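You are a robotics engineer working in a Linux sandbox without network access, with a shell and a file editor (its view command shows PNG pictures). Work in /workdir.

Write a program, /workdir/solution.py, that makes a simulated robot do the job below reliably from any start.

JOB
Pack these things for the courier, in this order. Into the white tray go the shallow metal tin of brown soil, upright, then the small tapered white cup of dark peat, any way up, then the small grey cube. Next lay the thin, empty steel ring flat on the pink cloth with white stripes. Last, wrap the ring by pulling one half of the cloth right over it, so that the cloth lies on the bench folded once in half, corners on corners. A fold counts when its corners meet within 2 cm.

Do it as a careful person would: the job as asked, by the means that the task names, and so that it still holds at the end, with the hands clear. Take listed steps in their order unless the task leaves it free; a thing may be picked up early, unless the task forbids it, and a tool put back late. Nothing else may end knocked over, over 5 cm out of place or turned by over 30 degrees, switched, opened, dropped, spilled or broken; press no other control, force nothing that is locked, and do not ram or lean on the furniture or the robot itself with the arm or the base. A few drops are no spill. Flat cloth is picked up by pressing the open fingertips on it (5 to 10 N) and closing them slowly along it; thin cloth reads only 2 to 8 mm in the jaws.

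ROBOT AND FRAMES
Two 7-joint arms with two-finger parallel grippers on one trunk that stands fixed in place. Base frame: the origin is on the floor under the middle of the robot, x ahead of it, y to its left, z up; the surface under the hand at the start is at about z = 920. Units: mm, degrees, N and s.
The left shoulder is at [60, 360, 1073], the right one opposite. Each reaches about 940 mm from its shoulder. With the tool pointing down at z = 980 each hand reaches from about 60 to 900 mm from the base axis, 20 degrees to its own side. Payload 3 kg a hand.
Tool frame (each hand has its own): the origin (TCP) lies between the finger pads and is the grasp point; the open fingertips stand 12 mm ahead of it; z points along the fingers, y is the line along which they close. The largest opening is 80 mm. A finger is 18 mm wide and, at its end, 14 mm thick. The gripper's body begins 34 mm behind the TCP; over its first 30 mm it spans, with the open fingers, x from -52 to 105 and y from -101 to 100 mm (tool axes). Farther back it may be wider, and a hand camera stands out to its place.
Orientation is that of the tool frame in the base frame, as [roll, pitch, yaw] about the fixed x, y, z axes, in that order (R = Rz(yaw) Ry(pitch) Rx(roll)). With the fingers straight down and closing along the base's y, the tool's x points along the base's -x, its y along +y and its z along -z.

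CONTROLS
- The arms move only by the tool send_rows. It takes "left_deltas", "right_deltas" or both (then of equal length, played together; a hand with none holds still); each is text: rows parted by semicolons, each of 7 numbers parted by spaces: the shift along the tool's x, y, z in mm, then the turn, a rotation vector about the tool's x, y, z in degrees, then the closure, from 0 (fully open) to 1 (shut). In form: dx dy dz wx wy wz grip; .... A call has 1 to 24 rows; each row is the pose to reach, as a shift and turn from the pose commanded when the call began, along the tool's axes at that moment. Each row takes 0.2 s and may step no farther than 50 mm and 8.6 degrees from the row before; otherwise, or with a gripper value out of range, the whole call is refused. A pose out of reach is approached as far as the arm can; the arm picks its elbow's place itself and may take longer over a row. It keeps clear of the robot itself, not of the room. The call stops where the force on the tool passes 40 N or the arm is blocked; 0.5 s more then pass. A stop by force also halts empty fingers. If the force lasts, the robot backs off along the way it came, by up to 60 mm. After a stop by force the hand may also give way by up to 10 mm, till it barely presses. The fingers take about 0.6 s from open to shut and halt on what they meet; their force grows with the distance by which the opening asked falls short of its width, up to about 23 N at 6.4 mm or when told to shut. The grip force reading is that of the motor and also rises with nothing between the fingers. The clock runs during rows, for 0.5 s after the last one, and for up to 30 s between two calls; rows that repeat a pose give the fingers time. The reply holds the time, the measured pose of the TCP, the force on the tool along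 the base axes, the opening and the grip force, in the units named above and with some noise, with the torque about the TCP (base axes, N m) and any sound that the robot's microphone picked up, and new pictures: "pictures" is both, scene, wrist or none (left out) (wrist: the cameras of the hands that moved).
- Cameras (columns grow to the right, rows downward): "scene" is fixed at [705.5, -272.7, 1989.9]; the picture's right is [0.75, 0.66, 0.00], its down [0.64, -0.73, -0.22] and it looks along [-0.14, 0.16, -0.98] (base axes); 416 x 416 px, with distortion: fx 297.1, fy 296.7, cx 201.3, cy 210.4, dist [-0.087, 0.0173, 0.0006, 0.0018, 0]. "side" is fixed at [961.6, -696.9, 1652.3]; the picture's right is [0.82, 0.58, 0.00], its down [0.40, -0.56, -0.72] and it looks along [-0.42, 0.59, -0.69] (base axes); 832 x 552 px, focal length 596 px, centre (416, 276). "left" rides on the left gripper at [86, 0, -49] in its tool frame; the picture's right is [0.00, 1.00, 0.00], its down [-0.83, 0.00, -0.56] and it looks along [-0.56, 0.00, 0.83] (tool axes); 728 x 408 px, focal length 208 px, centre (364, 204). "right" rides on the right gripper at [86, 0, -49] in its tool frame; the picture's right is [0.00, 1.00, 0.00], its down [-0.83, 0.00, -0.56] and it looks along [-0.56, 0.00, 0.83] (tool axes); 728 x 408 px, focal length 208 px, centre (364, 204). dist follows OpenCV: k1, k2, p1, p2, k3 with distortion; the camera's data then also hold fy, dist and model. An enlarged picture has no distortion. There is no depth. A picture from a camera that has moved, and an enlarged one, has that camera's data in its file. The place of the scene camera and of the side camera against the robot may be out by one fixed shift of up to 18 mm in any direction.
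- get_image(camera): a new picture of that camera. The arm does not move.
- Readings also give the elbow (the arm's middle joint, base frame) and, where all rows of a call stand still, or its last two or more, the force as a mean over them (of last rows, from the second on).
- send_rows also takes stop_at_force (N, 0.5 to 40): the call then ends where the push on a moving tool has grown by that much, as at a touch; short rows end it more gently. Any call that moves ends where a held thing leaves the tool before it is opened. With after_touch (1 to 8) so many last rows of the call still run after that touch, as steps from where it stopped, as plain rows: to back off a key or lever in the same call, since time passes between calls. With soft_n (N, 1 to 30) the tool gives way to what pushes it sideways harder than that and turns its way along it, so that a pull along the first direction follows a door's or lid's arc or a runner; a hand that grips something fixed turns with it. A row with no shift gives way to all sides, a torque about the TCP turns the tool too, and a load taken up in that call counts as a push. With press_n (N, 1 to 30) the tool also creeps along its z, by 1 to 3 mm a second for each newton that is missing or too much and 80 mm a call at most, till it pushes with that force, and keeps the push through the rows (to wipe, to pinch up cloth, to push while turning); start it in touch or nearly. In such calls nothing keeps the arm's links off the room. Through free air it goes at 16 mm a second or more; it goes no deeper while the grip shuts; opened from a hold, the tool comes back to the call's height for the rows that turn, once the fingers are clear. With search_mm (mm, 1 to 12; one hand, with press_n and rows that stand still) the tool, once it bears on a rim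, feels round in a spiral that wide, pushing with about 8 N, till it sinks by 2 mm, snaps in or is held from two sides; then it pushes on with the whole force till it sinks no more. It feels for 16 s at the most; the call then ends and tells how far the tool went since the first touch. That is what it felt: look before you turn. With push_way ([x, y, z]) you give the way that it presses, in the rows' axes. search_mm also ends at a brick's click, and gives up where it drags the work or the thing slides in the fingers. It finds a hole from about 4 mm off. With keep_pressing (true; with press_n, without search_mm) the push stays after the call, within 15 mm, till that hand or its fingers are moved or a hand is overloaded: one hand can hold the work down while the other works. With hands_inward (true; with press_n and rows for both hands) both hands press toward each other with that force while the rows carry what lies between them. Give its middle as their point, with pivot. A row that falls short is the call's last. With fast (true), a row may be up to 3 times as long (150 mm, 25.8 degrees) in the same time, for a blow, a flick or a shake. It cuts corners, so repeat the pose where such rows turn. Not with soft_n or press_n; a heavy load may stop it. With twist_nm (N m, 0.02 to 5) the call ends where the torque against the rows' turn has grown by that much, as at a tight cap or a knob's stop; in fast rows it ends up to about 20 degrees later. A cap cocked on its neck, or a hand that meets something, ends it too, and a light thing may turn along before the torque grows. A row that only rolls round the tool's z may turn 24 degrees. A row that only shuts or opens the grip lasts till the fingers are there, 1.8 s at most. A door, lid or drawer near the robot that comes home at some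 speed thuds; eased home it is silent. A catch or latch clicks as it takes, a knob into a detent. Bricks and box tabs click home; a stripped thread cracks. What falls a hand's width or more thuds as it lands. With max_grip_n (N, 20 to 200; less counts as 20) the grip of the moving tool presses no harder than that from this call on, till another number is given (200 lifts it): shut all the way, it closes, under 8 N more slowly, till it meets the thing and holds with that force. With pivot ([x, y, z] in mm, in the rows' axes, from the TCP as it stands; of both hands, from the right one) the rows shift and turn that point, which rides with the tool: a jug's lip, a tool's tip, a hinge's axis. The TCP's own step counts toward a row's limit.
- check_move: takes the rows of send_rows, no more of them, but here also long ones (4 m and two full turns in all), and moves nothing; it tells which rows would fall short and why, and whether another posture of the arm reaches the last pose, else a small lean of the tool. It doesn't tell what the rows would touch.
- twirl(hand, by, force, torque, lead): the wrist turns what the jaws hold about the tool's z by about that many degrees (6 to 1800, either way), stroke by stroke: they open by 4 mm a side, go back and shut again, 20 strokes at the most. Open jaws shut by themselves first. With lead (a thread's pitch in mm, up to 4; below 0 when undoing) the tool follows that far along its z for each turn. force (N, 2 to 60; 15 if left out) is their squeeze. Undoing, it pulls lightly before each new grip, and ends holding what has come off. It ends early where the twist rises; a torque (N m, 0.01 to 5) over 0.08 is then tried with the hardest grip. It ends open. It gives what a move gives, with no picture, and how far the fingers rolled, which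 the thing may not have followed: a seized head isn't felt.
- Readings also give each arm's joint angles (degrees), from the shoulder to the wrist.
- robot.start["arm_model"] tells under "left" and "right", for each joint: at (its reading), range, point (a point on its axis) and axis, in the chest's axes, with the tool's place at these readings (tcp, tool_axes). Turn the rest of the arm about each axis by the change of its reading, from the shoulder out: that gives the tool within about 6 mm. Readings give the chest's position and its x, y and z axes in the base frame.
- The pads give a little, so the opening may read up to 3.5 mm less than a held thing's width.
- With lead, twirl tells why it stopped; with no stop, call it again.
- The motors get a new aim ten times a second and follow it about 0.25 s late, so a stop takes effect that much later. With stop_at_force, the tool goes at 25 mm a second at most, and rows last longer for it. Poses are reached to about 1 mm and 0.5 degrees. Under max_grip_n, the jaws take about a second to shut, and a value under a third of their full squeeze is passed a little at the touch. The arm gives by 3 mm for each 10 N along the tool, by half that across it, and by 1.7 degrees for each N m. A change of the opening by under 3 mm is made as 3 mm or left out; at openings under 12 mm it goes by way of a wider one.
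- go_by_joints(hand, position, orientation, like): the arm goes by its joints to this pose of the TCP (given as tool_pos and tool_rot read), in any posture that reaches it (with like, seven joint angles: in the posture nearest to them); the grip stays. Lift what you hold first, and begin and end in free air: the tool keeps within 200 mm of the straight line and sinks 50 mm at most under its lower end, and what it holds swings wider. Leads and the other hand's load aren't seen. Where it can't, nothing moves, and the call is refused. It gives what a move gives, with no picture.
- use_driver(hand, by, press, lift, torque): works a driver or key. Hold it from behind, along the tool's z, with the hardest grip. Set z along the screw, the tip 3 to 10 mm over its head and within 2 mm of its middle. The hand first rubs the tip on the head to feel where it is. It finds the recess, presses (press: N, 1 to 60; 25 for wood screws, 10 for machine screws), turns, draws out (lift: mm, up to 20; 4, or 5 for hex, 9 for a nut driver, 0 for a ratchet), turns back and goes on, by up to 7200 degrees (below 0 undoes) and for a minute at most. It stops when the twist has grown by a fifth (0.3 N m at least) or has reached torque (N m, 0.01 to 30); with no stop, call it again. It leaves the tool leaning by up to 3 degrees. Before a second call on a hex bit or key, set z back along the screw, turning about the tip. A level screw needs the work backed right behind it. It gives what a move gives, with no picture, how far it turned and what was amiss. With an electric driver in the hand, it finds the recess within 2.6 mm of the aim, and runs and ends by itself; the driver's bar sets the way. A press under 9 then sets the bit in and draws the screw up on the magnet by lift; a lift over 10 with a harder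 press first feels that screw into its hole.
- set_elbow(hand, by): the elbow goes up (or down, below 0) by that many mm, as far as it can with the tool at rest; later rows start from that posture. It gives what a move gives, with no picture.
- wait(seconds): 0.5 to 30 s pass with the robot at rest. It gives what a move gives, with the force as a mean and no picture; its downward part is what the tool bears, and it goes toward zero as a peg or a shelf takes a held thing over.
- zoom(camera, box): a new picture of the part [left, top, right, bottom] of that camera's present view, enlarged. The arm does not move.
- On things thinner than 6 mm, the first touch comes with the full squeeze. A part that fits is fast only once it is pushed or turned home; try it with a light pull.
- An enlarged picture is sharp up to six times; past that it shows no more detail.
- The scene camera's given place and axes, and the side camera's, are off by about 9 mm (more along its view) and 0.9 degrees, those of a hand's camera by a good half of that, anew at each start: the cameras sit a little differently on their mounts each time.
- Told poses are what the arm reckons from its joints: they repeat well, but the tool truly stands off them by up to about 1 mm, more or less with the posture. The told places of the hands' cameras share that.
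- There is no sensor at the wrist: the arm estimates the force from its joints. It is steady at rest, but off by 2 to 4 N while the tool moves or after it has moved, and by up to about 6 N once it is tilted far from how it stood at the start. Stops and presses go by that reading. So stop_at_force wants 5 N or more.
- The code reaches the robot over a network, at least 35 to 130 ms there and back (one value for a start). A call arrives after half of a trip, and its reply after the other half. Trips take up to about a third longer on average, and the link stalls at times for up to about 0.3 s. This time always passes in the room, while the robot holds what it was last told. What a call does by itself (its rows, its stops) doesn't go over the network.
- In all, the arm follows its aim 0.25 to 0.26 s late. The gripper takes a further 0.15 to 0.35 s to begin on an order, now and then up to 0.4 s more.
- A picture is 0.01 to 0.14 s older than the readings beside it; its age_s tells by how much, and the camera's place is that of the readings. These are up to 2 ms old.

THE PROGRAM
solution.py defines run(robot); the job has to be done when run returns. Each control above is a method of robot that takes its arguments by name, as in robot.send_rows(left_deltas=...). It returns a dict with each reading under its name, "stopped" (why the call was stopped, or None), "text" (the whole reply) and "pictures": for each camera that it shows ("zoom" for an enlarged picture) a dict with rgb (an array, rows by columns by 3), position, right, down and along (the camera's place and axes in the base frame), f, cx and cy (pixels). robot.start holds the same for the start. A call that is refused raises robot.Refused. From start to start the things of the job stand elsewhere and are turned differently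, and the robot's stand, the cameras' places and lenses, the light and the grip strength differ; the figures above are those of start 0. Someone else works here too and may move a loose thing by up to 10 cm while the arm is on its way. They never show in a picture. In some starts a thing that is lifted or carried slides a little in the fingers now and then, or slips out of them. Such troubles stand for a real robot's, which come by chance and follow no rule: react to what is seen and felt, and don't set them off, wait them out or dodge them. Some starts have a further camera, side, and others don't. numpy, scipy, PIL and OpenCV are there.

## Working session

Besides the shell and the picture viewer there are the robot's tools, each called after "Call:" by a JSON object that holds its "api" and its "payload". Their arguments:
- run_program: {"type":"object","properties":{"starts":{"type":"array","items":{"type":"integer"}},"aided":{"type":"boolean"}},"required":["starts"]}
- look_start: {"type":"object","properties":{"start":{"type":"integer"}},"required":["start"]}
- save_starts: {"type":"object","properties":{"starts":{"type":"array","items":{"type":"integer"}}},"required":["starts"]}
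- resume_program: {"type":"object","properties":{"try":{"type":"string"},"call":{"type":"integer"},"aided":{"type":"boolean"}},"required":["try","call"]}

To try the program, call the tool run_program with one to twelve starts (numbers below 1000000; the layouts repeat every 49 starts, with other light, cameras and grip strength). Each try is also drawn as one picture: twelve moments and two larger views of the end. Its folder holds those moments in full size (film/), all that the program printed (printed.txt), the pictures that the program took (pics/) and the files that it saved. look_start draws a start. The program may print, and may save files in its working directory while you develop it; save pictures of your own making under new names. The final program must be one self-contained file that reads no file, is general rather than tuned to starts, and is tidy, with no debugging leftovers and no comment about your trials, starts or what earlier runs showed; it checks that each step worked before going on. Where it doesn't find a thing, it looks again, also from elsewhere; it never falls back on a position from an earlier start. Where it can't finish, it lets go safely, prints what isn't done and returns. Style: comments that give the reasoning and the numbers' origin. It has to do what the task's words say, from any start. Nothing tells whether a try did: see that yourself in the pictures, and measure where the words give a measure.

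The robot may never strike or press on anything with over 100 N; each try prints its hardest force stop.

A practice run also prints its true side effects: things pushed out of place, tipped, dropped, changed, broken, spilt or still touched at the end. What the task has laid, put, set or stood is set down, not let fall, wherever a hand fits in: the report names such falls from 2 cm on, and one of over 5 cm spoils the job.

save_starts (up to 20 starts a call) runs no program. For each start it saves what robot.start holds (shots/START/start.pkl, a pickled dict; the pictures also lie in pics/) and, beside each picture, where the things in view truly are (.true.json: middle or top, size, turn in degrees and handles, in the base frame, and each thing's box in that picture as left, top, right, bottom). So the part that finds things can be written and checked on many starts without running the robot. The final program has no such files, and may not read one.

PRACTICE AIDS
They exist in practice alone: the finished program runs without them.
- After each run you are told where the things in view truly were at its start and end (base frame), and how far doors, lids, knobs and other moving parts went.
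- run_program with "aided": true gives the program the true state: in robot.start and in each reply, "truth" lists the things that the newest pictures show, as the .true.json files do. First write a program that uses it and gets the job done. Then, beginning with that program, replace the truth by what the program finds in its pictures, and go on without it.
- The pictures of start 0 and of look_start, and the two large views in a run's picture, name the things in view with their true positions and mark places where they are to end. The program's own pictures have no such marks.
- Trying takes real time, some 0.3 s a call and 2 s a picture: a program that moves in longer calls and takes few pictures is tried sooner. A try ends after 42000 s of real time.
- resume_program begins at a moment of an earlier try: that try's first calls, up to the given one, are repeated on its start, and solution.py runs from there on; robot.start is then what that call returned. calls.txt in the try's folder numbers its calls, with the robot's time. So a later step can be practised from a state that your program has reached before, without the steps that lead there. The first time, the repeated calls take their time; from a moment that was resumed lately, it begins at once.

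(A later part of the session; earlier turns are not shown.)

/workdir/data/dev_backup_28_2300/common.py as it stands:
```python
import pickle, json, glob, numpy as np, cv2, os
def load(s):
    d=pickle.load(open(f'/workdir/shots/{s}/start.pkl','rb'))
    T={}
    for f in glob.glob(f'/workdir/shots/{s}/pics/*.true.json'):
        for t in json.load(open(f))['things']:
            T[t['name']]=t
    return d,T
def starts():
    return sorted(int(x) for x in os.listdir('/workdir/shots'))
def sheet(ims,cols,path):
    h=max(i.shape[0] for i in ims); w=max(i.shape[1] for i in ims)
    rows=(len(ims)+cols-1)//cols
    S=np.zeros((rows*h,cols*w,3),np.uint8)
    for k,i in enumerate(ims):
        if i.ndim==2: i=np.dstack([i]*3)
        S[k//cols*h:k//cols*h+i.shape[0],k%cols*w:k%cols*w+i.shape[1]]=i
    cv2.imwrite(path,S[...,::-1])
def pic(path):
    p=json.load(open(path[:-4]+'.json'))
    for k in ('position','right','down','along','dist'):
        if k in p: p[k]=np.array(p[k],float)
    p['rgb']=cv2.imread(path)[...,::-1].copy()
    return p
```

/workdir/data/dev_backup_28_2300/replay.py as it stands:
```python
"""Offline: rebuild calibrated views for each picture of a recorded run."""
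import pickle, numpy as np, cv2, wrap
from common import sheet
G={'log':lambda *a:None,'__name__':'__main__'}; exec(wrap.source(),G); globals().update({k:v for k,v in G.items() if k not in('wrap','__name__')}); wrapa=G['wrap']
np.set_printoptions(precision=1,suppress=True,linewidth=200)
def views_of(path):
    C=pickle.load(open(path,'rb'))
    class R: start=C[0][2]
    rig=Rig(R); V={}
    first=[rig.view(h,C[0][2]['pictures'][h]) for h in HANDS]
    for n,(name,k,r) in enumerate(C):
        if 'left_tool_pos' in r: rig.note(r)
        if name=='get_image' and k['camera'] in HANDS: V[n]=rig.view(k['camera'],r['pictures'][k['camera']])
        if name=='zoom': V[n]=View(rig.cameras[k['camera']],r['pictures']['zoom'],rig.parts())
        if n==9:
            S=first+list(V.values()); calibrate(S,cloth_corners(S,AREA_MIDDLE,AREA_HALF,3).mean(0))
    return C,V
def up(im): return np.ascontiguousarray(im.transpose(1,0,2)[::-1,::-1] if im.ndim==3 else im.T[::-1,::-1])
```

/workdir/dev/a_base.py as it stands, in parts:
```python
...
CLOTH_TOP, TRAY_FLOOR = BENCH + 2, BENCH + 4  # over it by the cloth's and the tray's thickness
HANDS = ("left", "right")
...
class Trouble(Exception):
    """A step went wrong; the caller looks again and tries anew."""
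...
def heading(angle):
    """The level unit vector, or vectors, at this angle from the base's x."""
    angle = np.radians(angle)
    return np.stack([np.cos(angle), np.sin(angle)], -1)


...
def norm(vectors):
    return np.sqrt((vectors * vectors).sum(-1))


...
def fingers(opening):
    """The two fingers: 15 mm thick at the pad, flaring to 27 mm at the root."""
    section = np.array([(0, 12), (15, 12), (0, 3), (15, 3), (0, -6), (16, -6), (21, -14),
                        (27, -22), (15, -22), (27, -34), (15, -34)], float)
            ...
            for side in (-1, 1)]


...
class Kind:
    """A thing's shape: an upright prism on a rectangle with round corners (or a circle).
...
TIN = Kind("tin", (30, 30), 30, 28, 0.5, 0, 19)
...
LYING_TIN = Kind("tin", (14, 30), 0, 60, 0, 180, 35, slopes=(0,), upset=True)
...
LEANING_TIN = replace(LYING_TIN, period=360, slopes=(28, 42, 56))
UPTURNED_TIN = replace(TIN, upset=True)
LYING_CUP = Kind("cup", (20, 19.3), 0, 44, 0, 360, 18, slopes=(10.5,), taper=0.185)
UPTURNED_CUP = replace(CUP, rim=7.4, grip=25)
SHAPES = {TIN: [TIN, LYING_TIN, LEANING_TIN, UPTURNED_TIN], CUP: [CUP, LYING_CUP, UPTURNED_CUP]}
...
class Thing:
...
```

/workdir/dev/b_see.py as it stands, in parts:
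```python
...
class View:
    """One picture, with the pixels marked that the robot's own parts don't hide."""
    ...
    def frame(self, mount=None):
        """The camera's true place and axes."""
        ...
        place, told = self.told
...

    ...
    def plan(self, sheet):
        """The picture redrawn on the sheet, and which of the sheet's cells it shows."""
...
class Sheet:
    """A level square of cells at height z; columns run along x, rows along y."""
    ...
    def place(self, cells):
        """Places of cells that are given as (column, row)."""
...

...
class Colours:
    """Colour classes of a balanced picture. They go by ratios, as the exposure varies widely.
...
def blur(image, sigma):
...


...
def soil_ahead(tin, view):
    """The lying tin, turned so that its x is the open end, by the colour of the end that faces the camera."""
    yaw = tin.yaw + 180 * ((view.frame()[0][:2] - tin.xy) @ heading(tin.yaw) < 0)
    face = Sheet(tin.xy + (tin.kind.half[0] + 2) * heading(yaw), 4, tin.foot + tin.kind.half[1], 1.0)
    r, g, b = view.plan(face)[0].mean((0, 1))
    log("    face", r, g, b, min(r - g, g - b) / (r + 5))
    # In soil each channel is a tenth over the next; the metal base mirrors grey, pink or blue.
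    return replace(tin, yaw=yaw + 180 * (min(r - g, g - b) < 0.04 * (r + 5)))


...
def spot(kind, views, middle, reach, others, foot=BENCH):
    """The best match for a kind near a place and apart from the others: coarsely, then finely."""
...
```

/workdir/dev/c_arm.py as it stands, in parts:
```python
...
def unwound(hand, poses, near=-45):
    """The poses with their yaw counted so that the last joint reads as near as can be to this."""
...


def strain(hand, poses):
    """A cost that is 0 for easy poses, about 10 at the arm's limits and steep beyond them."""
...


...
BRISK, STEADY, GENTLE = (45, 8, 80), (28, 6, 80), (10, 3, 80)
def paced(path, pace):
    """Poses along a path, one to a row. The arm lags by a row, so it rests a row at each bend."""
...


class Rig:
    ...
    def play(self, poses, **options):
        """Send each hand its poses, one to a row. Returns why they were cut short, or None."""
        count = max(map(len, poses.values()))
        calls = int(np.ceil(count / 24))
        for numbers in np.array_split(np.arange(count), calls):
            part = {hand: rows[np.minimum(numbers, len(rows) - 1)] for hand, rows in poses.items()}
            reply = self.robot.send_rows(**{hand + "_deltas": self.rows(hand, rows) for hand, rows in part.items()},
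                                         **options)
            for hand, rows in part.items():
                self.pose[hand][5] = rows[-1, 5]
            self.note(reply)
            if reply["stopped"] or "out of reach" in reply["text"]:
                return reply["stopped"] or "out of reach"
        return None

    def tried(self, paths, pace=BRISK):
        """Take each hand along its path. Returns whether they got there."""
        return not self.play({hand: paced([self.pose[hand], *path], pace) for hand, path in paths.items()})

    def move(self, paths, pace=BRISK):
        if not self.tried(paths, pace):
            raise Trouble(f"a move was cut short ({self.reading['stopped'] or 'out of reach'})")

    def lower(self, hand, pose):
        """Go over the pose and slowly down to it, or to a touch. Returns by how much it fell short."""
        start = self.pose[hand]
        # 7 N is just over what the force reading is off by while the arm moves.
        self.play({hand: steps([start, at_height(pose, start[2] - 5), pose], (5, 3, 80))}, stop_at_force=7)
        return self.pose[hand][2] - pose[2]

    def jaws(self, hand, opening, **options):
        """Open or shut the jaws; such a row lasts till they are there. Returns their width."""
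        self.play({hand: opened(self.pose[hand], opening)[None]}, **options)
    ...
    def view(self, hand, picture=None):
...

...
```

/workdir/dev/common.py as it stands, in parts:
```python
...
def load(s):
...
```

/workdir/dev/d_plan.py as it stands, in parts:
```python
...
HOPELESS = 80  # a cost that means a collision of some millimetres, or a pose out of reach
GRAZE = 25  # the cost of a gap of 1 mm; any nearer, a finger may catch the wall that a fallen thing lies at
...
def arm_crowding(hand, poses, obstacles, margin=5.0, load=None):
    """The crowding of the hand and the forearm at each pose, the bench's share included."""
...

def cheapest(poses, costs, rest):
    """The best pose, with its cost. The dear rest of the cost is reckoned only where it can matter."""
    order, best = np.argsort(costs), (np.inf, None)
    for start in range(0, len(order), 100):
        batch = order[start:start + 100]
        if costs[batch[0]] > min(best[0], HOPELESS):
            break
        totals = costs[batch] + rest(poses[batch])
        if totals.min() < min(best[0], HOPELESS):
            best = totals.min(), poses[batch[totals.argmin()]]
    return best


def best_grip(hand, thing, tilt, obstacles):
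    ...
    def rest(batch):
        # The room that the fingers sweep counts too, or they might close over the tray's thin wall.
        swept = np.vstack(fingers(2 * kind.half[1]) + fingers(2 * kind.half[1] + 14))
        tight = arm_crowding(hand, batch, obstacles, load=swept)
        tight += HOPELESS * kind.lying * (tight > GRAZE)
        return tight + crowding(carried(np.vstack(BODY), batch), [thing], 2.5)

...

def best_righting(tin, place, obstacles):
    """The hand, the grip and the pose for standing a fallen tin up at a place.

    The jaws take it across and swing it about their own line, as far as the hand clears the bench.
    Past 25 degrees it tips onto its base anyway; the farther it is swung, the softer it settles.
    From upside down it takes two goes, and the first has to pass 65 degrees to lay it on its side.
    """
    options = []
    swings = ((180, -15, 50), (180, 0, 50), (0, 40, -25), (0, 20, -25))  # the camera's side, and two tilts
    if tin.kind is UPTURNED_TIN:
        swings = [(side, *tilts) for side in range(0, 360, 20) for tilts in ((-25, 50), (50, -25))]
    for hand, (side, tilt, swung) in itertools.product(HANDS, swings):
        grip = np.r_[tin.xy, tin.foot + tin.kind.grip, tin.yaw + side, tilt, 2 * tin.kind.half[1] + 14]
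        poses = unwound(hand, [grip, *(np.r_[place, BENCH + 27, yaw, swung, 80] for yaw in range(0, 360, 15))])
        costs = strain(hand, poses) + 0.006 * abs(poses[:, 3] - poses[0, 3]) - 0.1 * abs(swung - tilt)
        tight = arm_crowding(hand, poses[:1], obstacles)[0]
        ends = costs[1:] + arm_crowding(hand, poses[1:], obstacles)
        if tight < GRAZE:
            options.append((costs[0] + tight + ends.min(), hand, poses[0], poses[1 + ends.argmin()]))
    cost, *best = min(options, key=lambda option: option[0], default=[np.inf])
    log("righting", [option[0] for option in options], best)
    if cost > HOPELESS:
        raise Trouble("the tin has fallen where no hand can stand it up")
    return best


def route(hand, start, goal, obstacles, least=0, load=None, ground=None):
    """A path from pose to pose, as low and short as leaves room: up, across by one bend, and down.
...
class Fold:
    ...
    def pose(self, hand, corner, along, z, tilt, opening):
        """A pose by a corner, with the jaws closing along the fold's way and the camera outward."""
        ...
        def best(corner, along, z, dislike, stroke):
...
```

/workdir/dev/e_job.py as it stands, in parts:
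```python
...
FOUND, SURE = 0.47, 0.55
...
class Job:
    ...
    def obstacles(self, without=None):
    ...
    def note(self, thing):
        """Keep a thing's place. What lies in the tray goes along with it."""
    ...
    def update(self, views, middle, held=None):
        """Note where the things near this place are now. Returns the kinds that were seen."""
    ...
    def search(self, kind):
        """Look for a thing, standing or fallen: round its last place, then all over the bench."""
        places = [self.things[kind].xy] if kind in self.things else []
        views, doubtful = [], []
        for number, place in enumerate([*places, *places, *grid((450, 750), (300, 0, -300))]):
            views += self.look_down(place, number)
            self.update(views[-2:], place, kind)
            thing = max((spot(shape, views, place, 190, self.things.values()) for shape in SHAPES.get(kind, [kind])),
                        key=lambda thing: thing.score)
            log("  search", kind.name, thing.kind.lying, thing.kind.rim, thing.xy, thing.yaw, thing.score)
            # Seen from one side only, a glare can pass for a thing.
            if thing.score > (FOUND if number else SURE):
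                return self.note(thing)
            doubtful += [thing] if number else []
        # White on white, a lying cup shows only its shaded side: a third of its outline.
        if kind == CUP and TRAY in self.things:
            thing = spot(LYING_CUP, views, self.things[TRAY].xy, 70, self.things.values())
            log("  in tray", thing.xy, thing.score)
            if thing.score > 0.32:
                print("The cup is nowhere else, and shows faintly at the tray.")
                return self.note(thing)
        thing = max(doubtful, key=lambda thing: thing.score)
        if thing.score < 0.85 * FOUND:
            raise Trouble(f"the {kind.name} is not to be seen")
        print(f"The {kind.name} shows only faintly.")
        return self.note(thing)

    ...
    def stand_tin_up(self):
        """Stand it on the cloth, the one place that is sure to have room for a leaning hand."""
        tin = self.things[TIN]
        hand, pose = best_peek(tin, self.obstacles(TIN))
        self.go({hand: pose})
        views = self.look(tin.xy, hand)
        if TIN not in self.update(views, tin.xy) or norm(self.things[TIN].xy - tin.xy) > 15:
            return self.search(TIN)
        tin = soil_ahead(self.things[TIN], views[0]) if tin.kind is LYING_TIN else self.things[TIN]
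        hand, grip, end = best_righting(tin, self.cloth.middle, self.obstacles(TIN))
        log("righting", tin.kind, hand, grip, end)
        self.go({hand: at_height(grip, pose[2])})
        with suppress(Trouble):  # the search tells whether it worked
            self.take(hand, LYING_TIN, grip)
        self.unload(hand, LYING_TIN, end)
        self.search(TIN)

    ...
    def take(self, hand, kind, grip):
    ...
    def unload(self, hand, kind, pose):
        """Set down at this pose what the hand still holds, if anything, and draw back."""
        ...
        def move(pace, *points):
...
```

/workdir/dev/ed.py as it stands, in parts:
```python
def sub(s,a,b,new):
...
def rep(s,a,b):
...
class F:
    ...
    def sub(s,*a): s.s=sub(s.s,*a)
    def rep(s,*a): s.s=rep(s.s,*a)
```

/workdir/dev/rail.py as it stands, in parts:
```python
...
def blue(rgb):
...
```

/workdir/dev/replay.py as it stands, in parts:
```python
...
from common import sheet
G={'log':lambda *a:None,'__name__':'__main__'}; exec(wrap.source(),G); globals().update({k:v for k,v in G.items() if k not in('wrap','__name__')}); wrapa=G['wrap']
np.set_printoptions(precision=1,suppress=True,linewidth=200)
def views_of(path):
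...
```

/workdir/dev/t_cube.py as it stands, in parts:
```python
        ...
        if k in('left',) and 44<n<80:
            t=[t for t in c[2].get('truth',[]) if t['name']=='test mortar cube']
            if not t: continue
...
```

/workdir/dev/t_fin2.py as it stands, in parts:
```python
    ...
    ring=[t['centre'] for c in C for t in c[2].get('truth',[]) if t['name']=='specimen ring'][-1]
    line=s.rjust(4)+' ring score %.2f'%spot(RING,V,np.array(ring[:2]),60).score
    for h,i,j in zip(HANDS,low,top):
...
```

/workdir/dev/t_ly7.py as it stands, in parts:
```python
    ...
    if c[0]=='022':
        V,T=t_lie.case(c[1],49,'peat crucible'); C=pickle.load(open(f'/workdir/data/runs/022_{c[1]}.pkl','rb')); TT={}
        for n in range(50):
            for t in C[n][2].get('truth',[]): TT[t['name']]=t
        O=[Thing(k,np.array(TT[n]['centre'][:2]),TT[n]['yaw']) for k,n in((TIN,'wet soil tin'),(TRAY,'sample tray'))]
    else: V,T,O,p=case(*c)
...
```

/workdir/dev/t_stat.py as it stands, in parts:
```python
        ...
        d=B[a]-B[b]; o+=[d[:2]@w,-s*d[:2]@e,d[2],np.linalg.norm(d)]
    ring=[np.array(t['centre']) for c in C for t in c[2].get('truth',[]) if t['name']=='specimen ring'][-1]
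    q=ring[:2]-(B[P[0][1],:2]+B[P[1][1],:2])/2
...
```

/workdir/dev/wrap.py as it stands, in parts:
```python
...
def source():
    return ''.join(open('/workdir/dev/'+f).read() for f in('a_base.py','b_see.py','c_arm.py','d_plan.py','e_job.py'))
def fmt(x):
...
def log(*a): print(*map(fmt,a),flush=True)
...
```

```bash
cd /workdir/dev; ls ../data/runs | tr '\n' ' '; grep -H -e '^    face' ../runs/0{26,27,29,30,31,32,33,34,37}_*/log.txt | cut -c1-120; grep -v '^    #' ../runs/037_start68/log.txt | cut -c1-170 | sed -n '/injected/,$p' | grep -v -e slope -e '^  File' -e 'update [^t]' -e 'update tray' -e '^righting \['| head -40
```

```text
008_1.pkl 012_0.pkl 012_23.pkl 012_34.pkl 013_0.pkl 013_12.pkl 013_16.pkl 013_34.pkl 018_114.pkl 018_246.pkl 018_76.pkl 018_83.pkl 018_88.pkl 018_98.pkl 020_101.pkl 020_11.pkl 020_137.pkl 020_21.pkl 020_27.pkl 020_35.pkl 020_4.pkl 020_58.pkl 020_64.pkl 020_72.pkl 020_73.pkl 020_87.pkl 021_72.pkl 022_103.pkl 022_156.pkl 022_2.pkl 022_211.pkl 022_269.pkl 022_52.pkl 023_13.pkl 023_19.pkl 023_6.pkl 025_10.pkl 025_14.pkl 025_17.pkl 025_18.pkl 025_20.pkl 025_25.pkl 025_29.pkl 025_31.pkl 025_33.pkl 025_36.pkl 025_37.pkl 025_8.pkl 027_2.pkl 027_5.pkl 027_57.pkl 027_59.pkl 027_63.pkl 027_66.pkl 027_67.pkl 027_69.pkl 027_74.pkl 027_78.pkl 027_80.pkl 027_82.pkl 029_2.pkl 029_26.pkl 029_59.pkl 029_63.pkl 029_66.pkl 029_67.pkl 029_69.pkl 029_80.pkl 031_2.pkl 032_2.pkl 033_490.pkl 033_491.pkl 033_493.pkl 033_494.pkl 033_495.pkl 033_497.pkl 033_499.pkl 033_501.pkl 033_502.pkl 033_505.pkl 033_506.pkl 033_509.pkl 034_539.pkl 034_543.pkl 034_550.pkl 034_551.pkl 034_555.pkl 034_574.pkl 034_577.pkl 034_588.pkl 034_592.pkl 034_599.pkl 034_600.pkl 034_623.pkl 036_658.pkl 036_665.pkl 036_671.pkl 037_54.pkl 037_55.pkl 037_56.pkl 037_57.pkl 037_59.pkl 037_60.pkl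 037_63.pkl 037_67.pkl 037_68.pkl 037_71.pkl 037_74.pkl 037_78.pkl ../runs/029_start26/log.txt:    face 37.80 38.35 39.65 -0.03
../runs/029_start66/log.txt:    face 34.53 38.96 55.46 -0.42
../runs/029_start69/log.txt:    face 68.47 55.38 47.22 0.11
../runs/037_start54/log.txt:    face 25.27 23.64 24.07 -0.01
../runs/037_start55/log.txt:    face 57.84 60.10 60.51 -0.04
../runs/037_start56/log.txt:    face 102.40 106.85 107.43 -0.04
../runs/037_start57/log.txt:    face 123.58 127.93 125.99 -0.03
../runs/037_start60/log.txt:    face 44.90 31.05 28.43 0.05
../runs/037_start63/log.txt:    face 28.32 21.42 17.70 0.11
../runs/037_start67/log.txt:    face 39.58 31.74 26.83 0.11
../runs/037_start68/log.txt:    face 85.38 83.46 80.44 0.02
../runs/037_start74/log.txt:    face 51.28 36.48 32.70 0.07
../runs/037_start78/log.txt:    face 36.81 29.00 23.32 0.14
Trying again: injected drop.
  search tin True 0 [510.6  76.2] -6.00 0.68
  update tin [508.6  76.2] -3.00 0.60 [-2.  0.]
    face 85.38 83.46 80.44 0.02
width 57.80
      TRUTH wet soil tin [510.  77. 994.] yaw 86.0 tilt 90
      TRUTH wet soil tin [ 563. -169.  988.] yaw 134.0 tilt 155
      TRUTH wet soil tin [ 564. -168.  946.] yaw 134.0 tilt 155
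      TRUTH wet soil tin [ 562. -172.  935.] yaw 149.0 tilt 180
  search tin False 0.50 [ 562.9 -172. ] 0.00 0.76
  update tin [ 563.2 -172.5] 0.00 0.54 [ 0.2 -0.5]
width 60.00
      TRUTH wet soil tin [ 562. -172.  979.] yaw 149.0 tilt 180
      TRUTH wet soil tin [ 562. -172.  988.] yaw 149.0 tilt 180
      TRUTH wet soil tin [ 562. -169.  986.] yaw 114.0 tilt 105
      TRUTH wet soil tin [ 563. -168.  953.] yaw 113.0 tilt 105
      TRUTH wet soil tin [ 549. -175.  950.] yaw 89.0 tilt 90
  search tin True 0 [ 549.6 -174.3] -3.00 0.38
  search tin True 0 [ 549.6 -174.3] -3.00 0.37
  search tin False 0.50 [280.5 407.8] 0.00 0.26
  search tin True 0 [621.  -3.] 102.00 0.34
  search tin True 0 [ 550. -174.] 0.00 0.36
  search tin True 0 [666. 227.] 21.00 0.36
  search tin True 0 [721.  65.] 9.00 0.36
  search tin True 0 [ 566. -164.] 78.00 0.17
Traceback (most recent call last):
Trouble: the tin is not to be seen

Not done: the tin into the tray; the cup into the tray; the cube into the tray; the ring onto the cloth; the fold over the ring; the last look at the tray. Reason: the ti
wall 941.34 cpu 49.67grep: ../runs/030_*/log.txt: No such file or directory
```

```bash
cd /workdir/dev; cat > t_face.py <<'E'
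from replay import *
import glob,sys
out=[]; data=[]
for name in '025_18 027_59 027_63 027_66 027_67 027_69 027_78 027_74 027_57 029_26 029_59 029_63 029_66 029_67 029_69 034_574 037_54 037_55 037_56 037_57 037_60 037_63 037_67 037_68 037_71 037_74 037_78'.split():
    C,V=views_of(f'/workdir/data/runs/{name}.pkl'); T={}
    for n,c in enumerate(C):
        for t in c[2].get('truth',[]): T[t['name']]=t
        t=T.get('wet soil tin')
        if t and c[0]=='get_image' and n in V and t['tilt']>20:
            data.append((name,n,dict(T),V[n],V.get(n+1),{h:np.array(c[2].get(h+'_tool_pos',[0,0,0])) for h in HANDS}))
print(len(data)); print(data[0][2]['wet soil tin'])
import types
def pack(v): return v and dict(rgb=v.rgb,lens=v.lens,told=v.told,open=v.open,mount=v.camera.mount)
near=[(a,n,T,pack(v),pack(z)) for a,n,T,v,z,_ in data if norm(v.frame()[0][:2]-T['wet soil tin']['centre'][:2])<260]
print(len(near)); 
for i in range(0,len(near),15): pickle.dump(near[i:i+15],open('/workdir/data/lying_%d.pkl'%(i//15),'wb'))
for a,n,T,v,z in near: t=T['wet soil tin']; print(a,n,t['centre'],t['tilt'],round(v['told'][0][2]),end=' | ')
E
python t_face.py; ls -la ../data/lying_*
```

```text
153
{'name': 'wet soil tin', 'centre': [505.0, 228.0, 950.0], 'size': [60.0, 60.0, 28.0], 'yaw': -90.0, 'tilt': 90, 'foot_top_z': [908.0, 992.0]}
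119
025_18 25 [505.0, 228.0, 950.0] 90 1230 | 025_18 29 [505.0, 228.0, 950.0] 90 1230 | 025_18 33 [505.0, 228.0, 950.0] 90 1230 | 025_18 37 [505.0, 228.0, 950.0] 90 1231 | 025_18 45 [505.0, 228.0, 950.0] 90 1229 | 025_18 49 [505.0, 228.0, 950.0] 90 1230 | 027_59 28 [609.0, 193.0, 954.0] 90 1230 | 027_59 32 [609.0, 193.0, 954.0] 90 1231 | 027_59 36 [609.0, 193.0, 954.0] 90 1230 | 027_59 40 [609.0, 193.0, 954.0] 90 1229 | 027_59 48 [609.0, 193.0, 954.0] 90 1230 | 027_59 52 [609.0, 193.0, 954.0] 90 1231 | 027_63 33 [486.0, 173.0, 950.0] 90 1230 | 027_63 37 [486.0, 173.0, 950.0] 90 1231 | 027_63 41 [486.0, 173.0, 950.0] 90 1229 | 027_63 45 [486.0, 173.0, 950.0] 90 1231 | 027_63 57 [486.0, 173.0, 950.0] 90 1231 | 027_66 28 [447.0, 224.0, 950.0] 90 1231 | 027_66 32 [447.0, 224.0, 950.0] 90 1230 | 027_66 36 [447.0, 224.0, 950.0] 90 1230 | 027_66 40 [447.0, 224.0, 950.0] 90 1231 | 027_66 48 [447.0, 224.0, 950.0] 90 1231 | 027_66 52 [447.0, 224.0, 950.0] 90 1231 | 027_67 28 [525.0, 342.0, 950.0] 90 1230 | 027_67 32 [525.0, 342.0, 950.0] 90 1231 | 027_67 36 [525.0, 342.0, 950.0] 90 1231 | 027_67 48 [525.0, 342.0, 950.0] 90 1229 | 027_67 52 [525.0, 342.0, 950.0] 90 1230 | 027_69 28 [593.0, 197.0, 954.0] 90 1230 | 027_69 32 [593.0, 197.0, 954.0] 90 1229 | 027_69 36 [593.0, 197.0, 954.0] 90 1231 | 027_69 40 [593.0, 197.0, 954.0] 90 1231 | 027_69 48 [593.0, 197.0, 954.0] 90 1231 | 027_69 52 [593.0, 197.0, 954.0] 90 1230 | 027_78 28 [502.0, 159.0, 950.0] 90 1230 | 027_78 32 [502.0, 159.0, 950.0] 90 1231 | 027_78 36 [502.0, 159.0, 950.0] 90 1230 | 027_78 40 [502.0, 159.0, 950.0] 90 1230 | 027_78 48 [502.0, 159.0, 950.0] 90 1231 | 027_78 52 [502.0, 159.0, 950.0] 90 1230 | 027_57 28 [532.0, 224.0, 952.0] 33 1230 | 027_57 32 [532.0, 224.0, 952.0] 33 1230 | 027_57 36 [532.0, 224.0, 952.0] 33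 1231 | 027_57 40 [532.0, 224.0, 952.0] 33 1231 | 027_57 48 [532.0, 224.0, 952.0] 33 1231 | 027_57 52 [532.0, 224.0, 952.0] 33 1230 | 027_57 61 [532.0, 224.0, 952.0] 33 1046 | 027_57 68 [586.0, 240.0, 991.0] 36 1033 | 029_26 41 [557.0, 192.0, 950.0] 90 1231 | 029_26 45 [557.0, 192.0, 950.0] 90 1074 | 029_59 33 [599.0, 208.0, 952.0] 33 1230 | 029_59 37 [599.0, 208.0, 952.0] 33 1231 | 029_59 42 [599.0, 208.0, 952.0] 33 1046 | 029_59 49 [637.0, 140.0, 989.0] 36 1032 | 029_63 33 [517.0, 271.0, 952.0] 50 1230 | 029_63 37 [517.0, 271.0, 952.0] 50 1230 | 029_63 41 [517.0, 271.0, 952.0] 50 1231 | 029_63 45 [517.0, 271.0, 952.0] 50 1230 | 029_63 53 [517.0, 271.0, 952.0] 50 1231 | 029_63 57 [517.0, 271.0, 952.0] 50 1230 | 029_63 69 [517.0, 271.0, 952.0] 50 1231 | 029_63 73 [517.0, 271.0, 952.0] 50 1231 | 029_63 77 [517.0, 271.0, 952.0] 50 1230 | 029_63 81 [517.0, 271.0, 952.0] 50 1231 | 029_63 89 [517.0, 271.0, 952.0] 50 1229 | 029_63 93 [517.0, 271.0, 952.0] 50 1230 | 029_63 113 [517.0, 271.0, 952.0] 50 1231 | 029_63 117 [517.0, 271.0, 952.0] 50 1230 | 029_63 125 [517.0, 271.0, 952.0] 50 1230 | 029_63 129 [517.0, 271.0, 952.0] 50 1231 | 029_66 28 [386.0, 291.0, 949.0] 90 1230 | 029_66 32 [386.0, 291.0, 949.0] 90 1075 | 029_67 28 [466.0, 217.0, 935.0] 177 1230 | 029_67 32 [466.0, 217.0, 935.0] 177 1230 | 029_67 36 [466.0, 217.0, 935.0] 177 1230 | 029_67 40 [466.0, 217.0, 935.0] 177 1230 | 029_67 48 [466.0, 217.0, 935.0] 177 1229 | 029_67 52 [466.0, 217.0, 935.0] 177 1230 | 029_69 28 [590.0, 197.0, 954.0] 90 1230 | 029_69 32 [590.0, 197.0, 954.0] 90 1230 | 029_69 36 [590.0, 197.0, 954.0] 90 1078 | 037_54 28 [474.0, 193.0, 950.0] 90 1231 | 037_54 32 [474.0, 193.0, 950.0] 90 1075 | 037_55 28 [450.0, 205.0, 950.0] 90 1230 | 037_55 32 [450.0, 205.0, 950.0] 90 1076 | 037_56 28 [531.0, 159.0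, 954.0] 90 1230 | 037_56 32 [531.0, 159.0, 954.0] 90 1230 | 037_56 36 [531.0, 159.0, 954.0] 90 1229 | 037_56 40 [531.0, 159.0, 954.0] 90 1080 | 037_57 28 [549.0, 226.0, 953.0] 90 1230 | 037_57 32 [549.0, 226.0, 953.0] 90 1230 | 037_57 36 [549.0, 226.0, 953.0] 90 1078 | 037_60 28 [712.0, 199.0, 935.0] 179 1230 | 037_60 32 [712.0, 199.0, 935.0] 179 1042 | 037_60 47 [523.0, -128.0, 950.0] 90 1230 | 037_60 51 [523.0, -128.0, 950.0] 90 1231 | 037_60 55 [523.0, -128.0, 950.0] 90 1073 | 037_63 28 [491.0, 212.0, 950.0] 90 1230 | 037_63 32 [491.0, 212.0, 950.0] 90 1072 | 037_67 33 [502.0, 260.0, 950.0] 90 1230 | 037_67 37 [502.0, 260.0, 950.0] 90 1075 | 037_68 28 [511.0, 76.0, 950.0] 90 1230 | 037_68 32 [511.0, 76.0, 950.0] 90 1075 | 037_68 48 [562.0, -172.0, 935.0] 180 1230 | 037_68 52 [562.0, -172.0, 935.0] 180 1042 | 037_68 68 [549.0, -174.0, 950.0] 90 1231 | 037_68 72 [549.0, -174.0, 950.0] 90 1231 | 037_68 84 [549.0, -174.0, 950.0] 90 1231 | 037_68 96 [549.0, -174.0, 950.0] 90 1232 | 037_71 28 [532.0, 196.0, 952.0] 33 1231 | 037_71 32 [532.0, 196.0, 952.0] 33 1230 | 037_71 36 [532.0, 196.0, 952.0] 33 1077 | 037_74 28 [389.0, 214.0, 934.0] 180 1231 | 037_74 32 [389.0, 214.0, 934.0] 180 1041 | 037_74 47 [507.0, -122.0, 950.0] 90 1230 | 037_74 51 [507.0, -122.0, 950.0] 90 1230 | 037_74 55 [507.0, -122.0, 950.0] 90 1074 | 037_78 28 [503.0, 162.0, 950.0] 90 1230 | 037_78 32 [503.0, 162.0, 950.0] 90 1074 | -rw-r--r-- 1 agent agent 28240809 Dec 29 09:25 ../data/lying_0.pkl
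-rw-r--r-- 1 agent agent 28241909 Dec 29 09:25 ../data/lying_1.pkl
-rw-r--r-- 1 agent agent 28240575 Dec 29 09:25 ../data/lying_2.pkl
-rw-r--r-- 1 agent agent 28241797 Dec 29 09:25 ../data/lying_3.pkl
-rw-r--r-- 1 agent agent 28238516 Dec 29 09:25 ../data/lying_4.pkl
-rw-r--r-- 1 agent agent 28240148 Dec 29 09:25 ../data/lying_5.pkl
-rw-r--r-- 1 agent agent 28241256 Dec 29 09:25 ../data/lying_6.pkl
-rw-r--r-- 1 agent agent 26358913 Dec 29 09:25 ../data/lying_7.pkl
```

```bash
cd /workdir/dev; cat > t_face2.py <<'E'
from replay import *
import glob,types
D=sum((pickle.load(open(f,'rb')) for f in sorted(glob.glob('/workdir/data/lying_*.pkl'))),[])
def unpack(d):
    v=View.__new__(View); v.__dict__.update(d); v.camera=types.SimpleNamespace(mount=d['mount']); return v
def others(T): return [Thing(k,np.array(T[n]['centre'][:2]),T[n]['yaw']) for k,n in((CUP,'peat crucible'),(CUBE,'test mortar cube'),(RING,'specimen ring'),(TRAY,'sample tray')) if n in T]
if __name__=='__main__':
    out=[]
    for a,n,T,v,z in D:
        t=T['wet soil tin']
        if t['tilt']==90 and v['told'][0][2]<1100:
            v,z=unpack(v),unpack(z); tin=spot(LYING_TIN,[v,z],np.array(t['centre'][:2]),20,others(T)); tin.foot=t['centre'][2]-30
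            yaw=tin.yaw+180*((v.frame()[0][:2]-tin.xy)@heading(tin.yaw)<0)
            s,h=np.meshgrid(np.linspace(-36,36,145),np.linspace(66,-6,145))
            P=np.dstack([tin.xy+14*heading(yaw)+s[...,None]*heading(yaw+90),tin.foot+h]); p,F=v.frame(); q=(P-p)@F@v.lens.T; uv=(q[...,:2]/q[...,2:]).astype(np.float32)
            im=cv2.remap(v.rgb,uv[...,0],uv[...,1],cv2.INTER_CUBIC); r,g,b=im.astype(float).transpose(2,0,1); m=np.minimum(r-g,g-b)/(r+5)
            inside=np.hypot(s,h-30)<24
            print(a,n,'score %.2f'%tin.score,'share',*['%.2f'%(blur(m,3)[inside]>x).mean() for x in(.03,.04,.06)],'upper %.2f'%m[(abs(s)<8)&(abs(h-45)<6)].mean(),'mid %.2f'%m[(abs(s)<8)&(abs(h-30)<6)].mean())
            im=cv2.resize((255*(im/255.)**.6).astype(np.uint8),(220,220)); cv2.putText(im,a,(5,18),0,.6,(255,255,0),2); out.append(im)
    out+=[0*out[0]]*(-len(out)%5)
    cv2.imwrite('/workdir/view/face.png',np.vstack([np.hstack(out[i:i+5]) for i in range(0,len(out),5)])[...,::-1])
E
python t_face2.py
```

```text
029_26 45 score 0.60 share 0.00 0.00 0.00 upper -0.04 mid -0.03
029_66 32 score 0.78 share 0.00 0.00 0.00 upper -0.45 mid -0.42
029_69 36 score 0.60 share 0.85 0.83 0.80 upper 0.11 mid 0.11
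037_54 32 score 0.73 share 0.00 0.00 0.00 upper -0.02 mid -0.02
037_55 32 score 0.70 share 0.00 0.00 0.00 upper -0.04 mid -0.04
037_56 40 score 0.66 share 0.00 0.00 0.00 upper -0.04 mid -0.04
037_57 36 score 0.64 share 0.00 0.00 0.00 upper -0.03 mid -0.03
037_60 55 score 0.60 share 0.69 0.63 0.28 upper 0.06 mid 0.06
037_63 32 score 0.67 share 0.86 0.85 0.82 upper 0.12 mid 0.11
037_67 37 score 0.61 share 0.81 0.80 0.77 upper 0.15 mid 0.13
037_68 32 score 0.59 share 0.67 0.61 0.57 upper 0.12 mid 0.07
037_74 55 score 0.71 share 0.74 0.71 0.60 upper 0.08 mid 0.07
037_78 32 score 0.69 share 0.92 0.90 0.87 upper 0.14 mid 0.14
```

View /workdir/view/face.png

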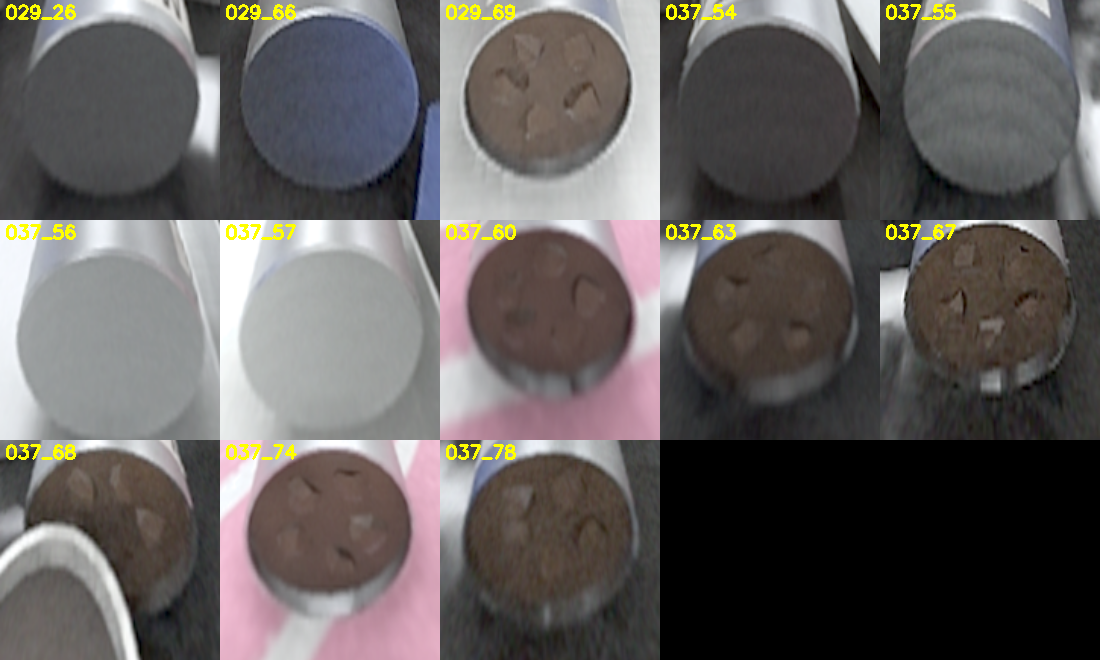

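```bash
cd /workdir/dev; cat > t_face3.py <<'E'
from t_face2 import *
import sys
from multiprocessing import Pool
old=Colours.inside
def variant(k):
    def inside(self,kind):
        if kind is LYING_TIN:
            if k==1: return ~self.blue&~self.brown&(self.grey>60)
            if k==2: return ~self.deep&~self.blue&~self.brown&(self.grey>60)
        return old(self,kind)
    return inside
init=Colours.__init__
def init2(self,image):
    init(self,image); r,g,b=image.astype(np.float32).transpose(2,0,1); self.deep=self.pink&((r-g)/(r+5)>0.2)
Colours.__init__=init2
def one(i):
    a,n,T,v,z=D[i]; t=T['wet soil tin']; V=[unpack(v),unpack(z)]; c=np.array(t['centre'][:2]); s=f'{a} {n} {t["centre"]} camz {v["told"][0][2]:.0f}'
    for k in range(3):
        Colours.inside=variant(k)
        near=spot(LYING_TIN,V,c,10,others(T)); far=spot(LYING_TIN,V,c+[20,10],150,others(T)+[Thing(Kind('x',(30,30),30,40,0,0),c)])
        s+=' | %.2f else %.2f'%(near.score,far.score)
    return s
if __name__=='__main__':
    I=[i for i,d in enumerate(D) if d[2]['wet soil tin']['tilt']==90 and d[0][:3] in('037','029')]
    with Pool(4) as p:
        for s in p.imap(one,I): print(s,flush=True)
E
nproc; time python t_face3.py
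```

```text
2
029_26 41 [557.0, 192.0, 950.0] camz 1231 | 0.64 else 0.29 | 0.64 else 0.29 | 0.64 else 0.29
029_26 45 [557.0, 192.0, 950.0] camz 1074 | 0.60 else 0.43 | 0.60 else 0.43 | 0.60 else 0.43
029_66 28 [386.0, 291.0, 949.0] camz 1230 | 0.59 else 0.39 | 0.59 else 0.39 | 0.59 else 0.39
029_66 32 [386.0, 291.0, 949.0] camz 1075 | 0.78 else 0.42 | 0.78 else 0.42 | 0.78 else 0.42
029_69 28 [590.0, 197.0, 954.0] camz 1230 | 0.53 else 0.37 | 0.53 else 0.37 | 0.53 else 0.37
029_69 32 [590.0, 197.0, 954.0] camz 1230 | 0.47 else 0.37 | 0.47 else 0.37 | 0.47 else 0.37
029_69 36 [590.0, 197.0, 954.0] camz 1078 | 0.60 else 0.32 | 0.60 else 0.32 | 0.60 else 0.32
037_54 28 [474.0, 193.0, 950.0] camz 1231 | 0.65 else 0.34 | 0.65 else 0.34 | 0.65 else 0.34
037_54 32 [474.0, 193.0, 950.0] camz 1075 | 0.73 else 0.43 | 0.73 else 0.43 | 0.73 else 0.43
037_55 28 [450.0, 205.0, 950.0] camz 1230 | 0.69 else 0.36 | 0.69 else 0.36 | 0.69 else 0.36
037_55 32 [450.0, 205.0, 950.0] camz 1076 | 0.70 else 0.45 | 0.70 else 0.45 | 0.70 else 0.45
037_56 28 [531.0, 159.0, 954.0] camz 1230 | 0.42 else 0.43 | 0.42 else 0.43 | 0.42 else 0.43
037_56 32 [531.0, 159.0, 954.0] camz 1230 | 0.42 else 0.41 | 0.42 else 0.41 | 0.42 else 0.41
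037_56 36 [531.0, 159.0, 954.0] camz 1229 | 0.51 else 0.45 | 0.51 else 0.45 | 0.51 else 0.45
037_56 40 [531.0, 159.0, 954.0] camz 1080 | 0.66 else 0.52 | 0.66 else 0.52 | 0.66 else 0.52
037_57 28 [549.0, 226.0, 953.0] camz 1230 | 0.51 else 0.42 | 0.51 else 0.42 | 0.51 else 0.42
037_57 32 [549.0, 226.0, 953.0] camz 1230 | 0.40 else 0.40 | 0.40 else 0.40 | 0.40 else 0.40
037_57 36 [549.0, 226.0, 953.0] camz 1078 | 0.64 else 0.41 | 0.64 else 0.41 | 0.64 else 0.41
037_60 47 [523.0, -128.0, 950.0] camz 1230 | 0.50 else 0.23 | 0.50 else 0.41 | 0.50 else 0.23
037_60 51 [523.0, -128.0, 950.0] camz 1231 | 0.45 else 0.25 | 0.45 else 0.38 | 0.45 else 0.28
037_60 55 [523.0, -128.0, 950.0] camz 1073 | 0.60 else 0.43 | 0.60 else 0.47 | 0.60 else 0.43
037_63 28 [491.0, 212.0, 950.0] camz 1230 | 0.56 else 0.37 | 0.56 else 0.37 | 0.56 else 0.37
037_63 32 [491.0, 212.0, 950.0] camz 1072 | 0.67 else 0.37 | 0.67 else 0.37 | 0.67 else 0.37
037_67 33 [502.0, 260.0, 950.0] camz 1230 | 0.65 else 0.34 | 0.65 else 0.34 | 0.65 else 0.34
037_67 37 [502.0, 260.0, 950.0] camz 1075 | 0.61 else 0.46 | 0.61 else 0.46 | 0.61 else 0.46
037_68 28 [511.0, 76.0, 950.0] camz 1230 | 0.68 else 0.38 | 0.68 else 0.38 | 0.68 else 0.38
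037_68 32 [511.0, 76.0, 950.0] camz 1075 | 0.59 else 0.34 | 0.59 else 0.36 | 0.59 else 0.34
037_68 68 [549.0, -174.0, 950.0] camz 1231 | 0.39 else 0.33 | 0.39 else 0.38 | 0.39 else 0.33
037_68 72 [549.0, -174.0, 950.0] camz 1231 | 0.32 else 0.24 | 0.42 else 0.36 | 0.33 else 0.24
037_68 84 [549.0, -174.0, 950.0] camz 1231 | 0.31 else 0.20 | 0.31 else 0.42 | 0.31 else 0.20
037_68 96 [549.0, -174.0, 950.0] camz 1232 | 0.31 else 0.32 | 0.33 else 0.40 | 0.33 else 0.32
037_74 47 [507.0, -122.0, 950.0] camz 1230 | 0.46 else 0.23 | 0.46 else 0.37 | 0.46 else 0.25
037_74 51 [507.0, -122.0, 950.0] camz 1230 | 0.44 else 0.26 | 0.44 else 0.43 | 0.44 else 0.29
037_74 55 [507.0, -122.0, 950.0] camz 1074 | 0.71 else 0.40 | 0.71 else 0.41 | 0.71 else 0.40
037_78 28 [503.0, 162.0, 950.0] camz 1230 | 0.56 else 0.42 | 0.56 else 0.42 | 0.56 else 0.42
037_78 32 [503.0, 162.0, 950.0] camz 1074 | 0.69 else 0.50 | 0.69 else 0.50 | 0.69 else 0.50
real	0m38.694s
user	1m10.167s
sys	0m4.959s
```

```bash
cd /workdir/dev; mkdir -p ../data/bak037; cp [a-e]_*.py ../data/bak037/; cat > /tmp/e1.py <<'E'
from ed import F
with F('a_base.py') as f:
    f.rep('''UPTURNED_TIN = replace(TIN, upset=True)
''','''UPTURNED_TIN = replace(TIN, upset=True)
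ENDWISE_TIN = replace(LYING_TIN, half=(30, 14), grip=44)  # the lying tin, for jaws that close on its ends
''')
with F('b_see.py') as f:
    f.sub('    face = Sheet(tin.xy + (tin.kind.half[0] + 2)','    r, g, b = view.plan(face)','''    # The upper half of that end: the lower one may be hidden by what the tin has rolled against.
    face = Sheet(tin.xy + tin.kind.half[0] * heading(yaw), 4, tin.foot + 0.75 * tin.kind.height, 1.0)
''')
    f.rep('''    # In soil each channel is a tenth over the next; the metal base mirrors grey, pink or blue.
    return replace(tin, yaw=yaw + 180 * (min(r - g, g - b) < 0.04 * (r + 5)))''','''    # In soil each channel is 6 to 15 % over the next; the metal base mirrors grey, pink or blue.
    return replace(tin, yaw=yaw + 180 * (min(r - g, g - b) < 0.025 * (r + 5)))''')
with F('c_arm.py') as f:
    f.rep('''            self.note(reply)
            if reply["stopped"] or''','''            self.note(reply)
            if "left the tool" in (reply["stopped"] or ""):  # the jaws are still on their way to shut
                self.note(self.robot.wait(seconds=0.5))
            if reply["stopped"] or''')
    f.sub('    def tried(self, paths, pace=BRISK):','    def lower(','''    def move(self, paths, pace=BRISK):
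        """Take each hand along its path."""
        if why := self.play({hand: paced([self.pose[hand], *path], pace) for hand, path in paths.items()}):
            raise Trouble(f"a move was cut short ({why})")

    def tried(self, paths):
        """The same where it may fail. Returns whether the hands got there."""
        with suppress(Trouble):
            self.move(paths)
            return True
        return False

''')
with F('d_plan.py') as f:
    f.rep('''def cheapest(poses''','''def grip_crowding(hand, grips, kind, obstacles):
    """At a grip the room that the fingers sweep counts too, or they might close over the tray's thin wall."""
    swept = np.vstack(fingers(2 * kind.half[1]) + fingers(2 * kind.half[1] + 14))
    return arm_crowding(hand, grips, obstacles, load=swept)


def cheapest(poses''')
    f.sub("        # The room that the fingers sweep counts too","        tight += HOPELESS",'''        tight = grip_crowding(hand, batch, kind, obstacles)
''')
    f.sub('def best_righting(','    cost, *best = min(options, key=lambda option: option[0], default','''def best_righting(tin, place, obstacles):
    """The hand, the shape between its jaws, the grip and the pose for standing a fallen tin up at a place.

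    The jaws take it across and swing it about their own line, as far as the hand clears the bench.
    Past 25 degrees it tips onto its base anyway; the farther it is swung, the softer it settles.
    From upside down it takes two goes, and the first has to pass 65 degrees to lay it on its side.
    Where it has rolled against something, the first go only carries it into the open, by its ends.
    """
    swings = [(180, -15, 50), (180, 0, 50), (0, 40, -25), (0, 20, -25)]  # the camera's side, and two tilts
    if tin.kind is UPTURNED_TIN:
        swings = [(side, *tilts) for side in range(0, 360, 20) for tilts in ((-25, 50), (50, -25))]
    elif tin.kind is LYING_TIN:
        swings += [(side, tilt, tilt) for side in (90, 270) for tilt in (-15, 0, 20)]
    options = []
    # A higher grip clears the tray's rim, but holds less surely.
    for hand, (side, tilt, swung), higher in itertools.product(HANDS, swings, (0, 5, 10)):
        held = ENDWISE_TIN if swung == tilt else tin.kind
        grip = np.r_[tin.xy, tin.foot + held.grip + higher, tin.yaw + side, tilt, 2 * held.half[1] + 14]
        z = CLOTH_TOP + higher + (held.grip if held is ENDWISE_TIN else 25)
        poses = unwound(hand, [grip, *(np.r_[place, z, yaw, swung, 80] for yaw in range(0, 360, 15))])
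        tight = grip_crowding(hand, poses[:1], held, obstacles)[0]
        if tight < GRAZE:
            costs = strain(hand, poses) + 0.006 * abs(poses[:, 3] - poses[0, 3]) - 0.1 * abs(swung - tilt)
            ends = costs[1:] + arm_crowding(hand, poses[1:], obstacles)
            cost = costs[0] + tight + ends.min() + 2 * higher + 10 * (held is ENDWISE_TIN)
            options.append((cost, hand, held, poses[0], poses[1 + ends.argmin()]))
''')
    f.rep('log("righting", [option[0] for option in options], best)','log("righting", cost, best[:1], [b.half for b in best[1:2]], best[2:])')
with F('e_job.py') as f:
    f.rep('''        hand, grip, end = best_righting(tin, self.cloth.middle, self.obstacles(TIN))
        log("righting", tin.kind, hand, grip, end)
''','''        hand, held, grip, end = best_righting(tin, self.cloth.middle, self.obstacles(TIN))
''')
    f.rep('''            self.take(hand, LYING_TIN, grip)
        self.unload(hand, LYING_TIN, end)''','''            self.take(hand, held, grip)
        self.unload(hand, held, end)''')
    f.rep('''        if thing.score < 0.85 * FOUND:
''','''        # From high up, metal that mirrors the cloth shows as little. The look from near by will tell.
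        if thing.score < (0.32 if thing.kind.lying else 0.4):
''')
E
PYTHONPATH=. python /tmp/e1.py; grep -n "tried(" [a-e]_*.py; grep -n "reading\[" [a-e]_*.py; python wrap.py; cat ed.py; grep -rh "left the tool" ../runs/03[3-7]*/log.txt | head -2; python - <<'E'
import pickle
C=pickle.load(open('/workdir/data/runs/037_74.pkl','rb')); print(C[64][2]['stopped'])
E
```

```text
c_arm.py:142:    def tried(self, paths):
e_job.py:44:            if not left or all(rig.tried(stage) for stage in self.ways(left)):
e_job.py:101:                rig.tried({hand: [drawn_in(hand, np.r_[middle, 0, 0, 0, 0] + pose)] for hand, pose in stand.items()})
e_job.py:391:            self.rig.tried({hand: route(hand, self.rig.pose[hand], drawn_in(hand, pose), self.obstacles())})
e_job.py:497:        rig.tried({hand: [fold.pose(hand, fold.target[hand], -70, BENCH + 160, *rig.pose[hand][4:])] for hand in HANDS})
c_arm.py:91:        return self.reading[hand + "_grip_width"]
c_arm.py:169:            flange, last = pose[:3] - 207 * axes(pose)[:, 2], self.reading[hand + "_joint angles"][6]
c_arm.py:171:            elbow, joint = np.array(self.reading[hand + "_elbow"]), flange + 88 * back
e_job.py:95:        views = [rig.view(hand, rig.reading["pictures"][hand]) for hand in HANDS]
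e_job.py:530:                if short > 3 and not rig.reading["stopped"]:
frozen
def sub(s,a,b,new):
    assert s.count(a)==1,(s.count(a),a)
    i=s.index(a); j=s.index(b,i+1) if b else len(s); return s[:i]+new+s[j:]
def rep(s,a,b):
    assert s.count(a)==1,(s.count(a),a); return s.replace(a,b)
class F:
    def __init__(s,n): s.n='/workdir/dev/'+n; s.s=open(s.n).read()
    def __enter__(s): return s
    def __exit__(s,t,*a):
        if t is None: open(s.n,'w').write(s.s)
    def sub(s,*a): s.s=sub(s.s,*a)
    def rep(s,*a): s.s=rep(s.s,*a)
    #17 t26.6 rows 6 l [760.3 358.5 984.7] F[-0.  1.  1.] w48.0 g0 stopped in row 6 (left hand): the held thing left the tool; the comman
Trying again: a move was cut short (stopped in row 6 (left hand): the held thing left the tool; the commanded pose is now the measured one).
stopped in row 5 (left hand): the held thing left the tool; the commanded pose is now the measured one
```

```bash
cd /workdir; cat solution.py
```

```text
import sys; sys.path.insert(0,'/workdir/dev'); import wrap, x_fault
def run(robot): wrap.go(robot, x_fault.entry)
```

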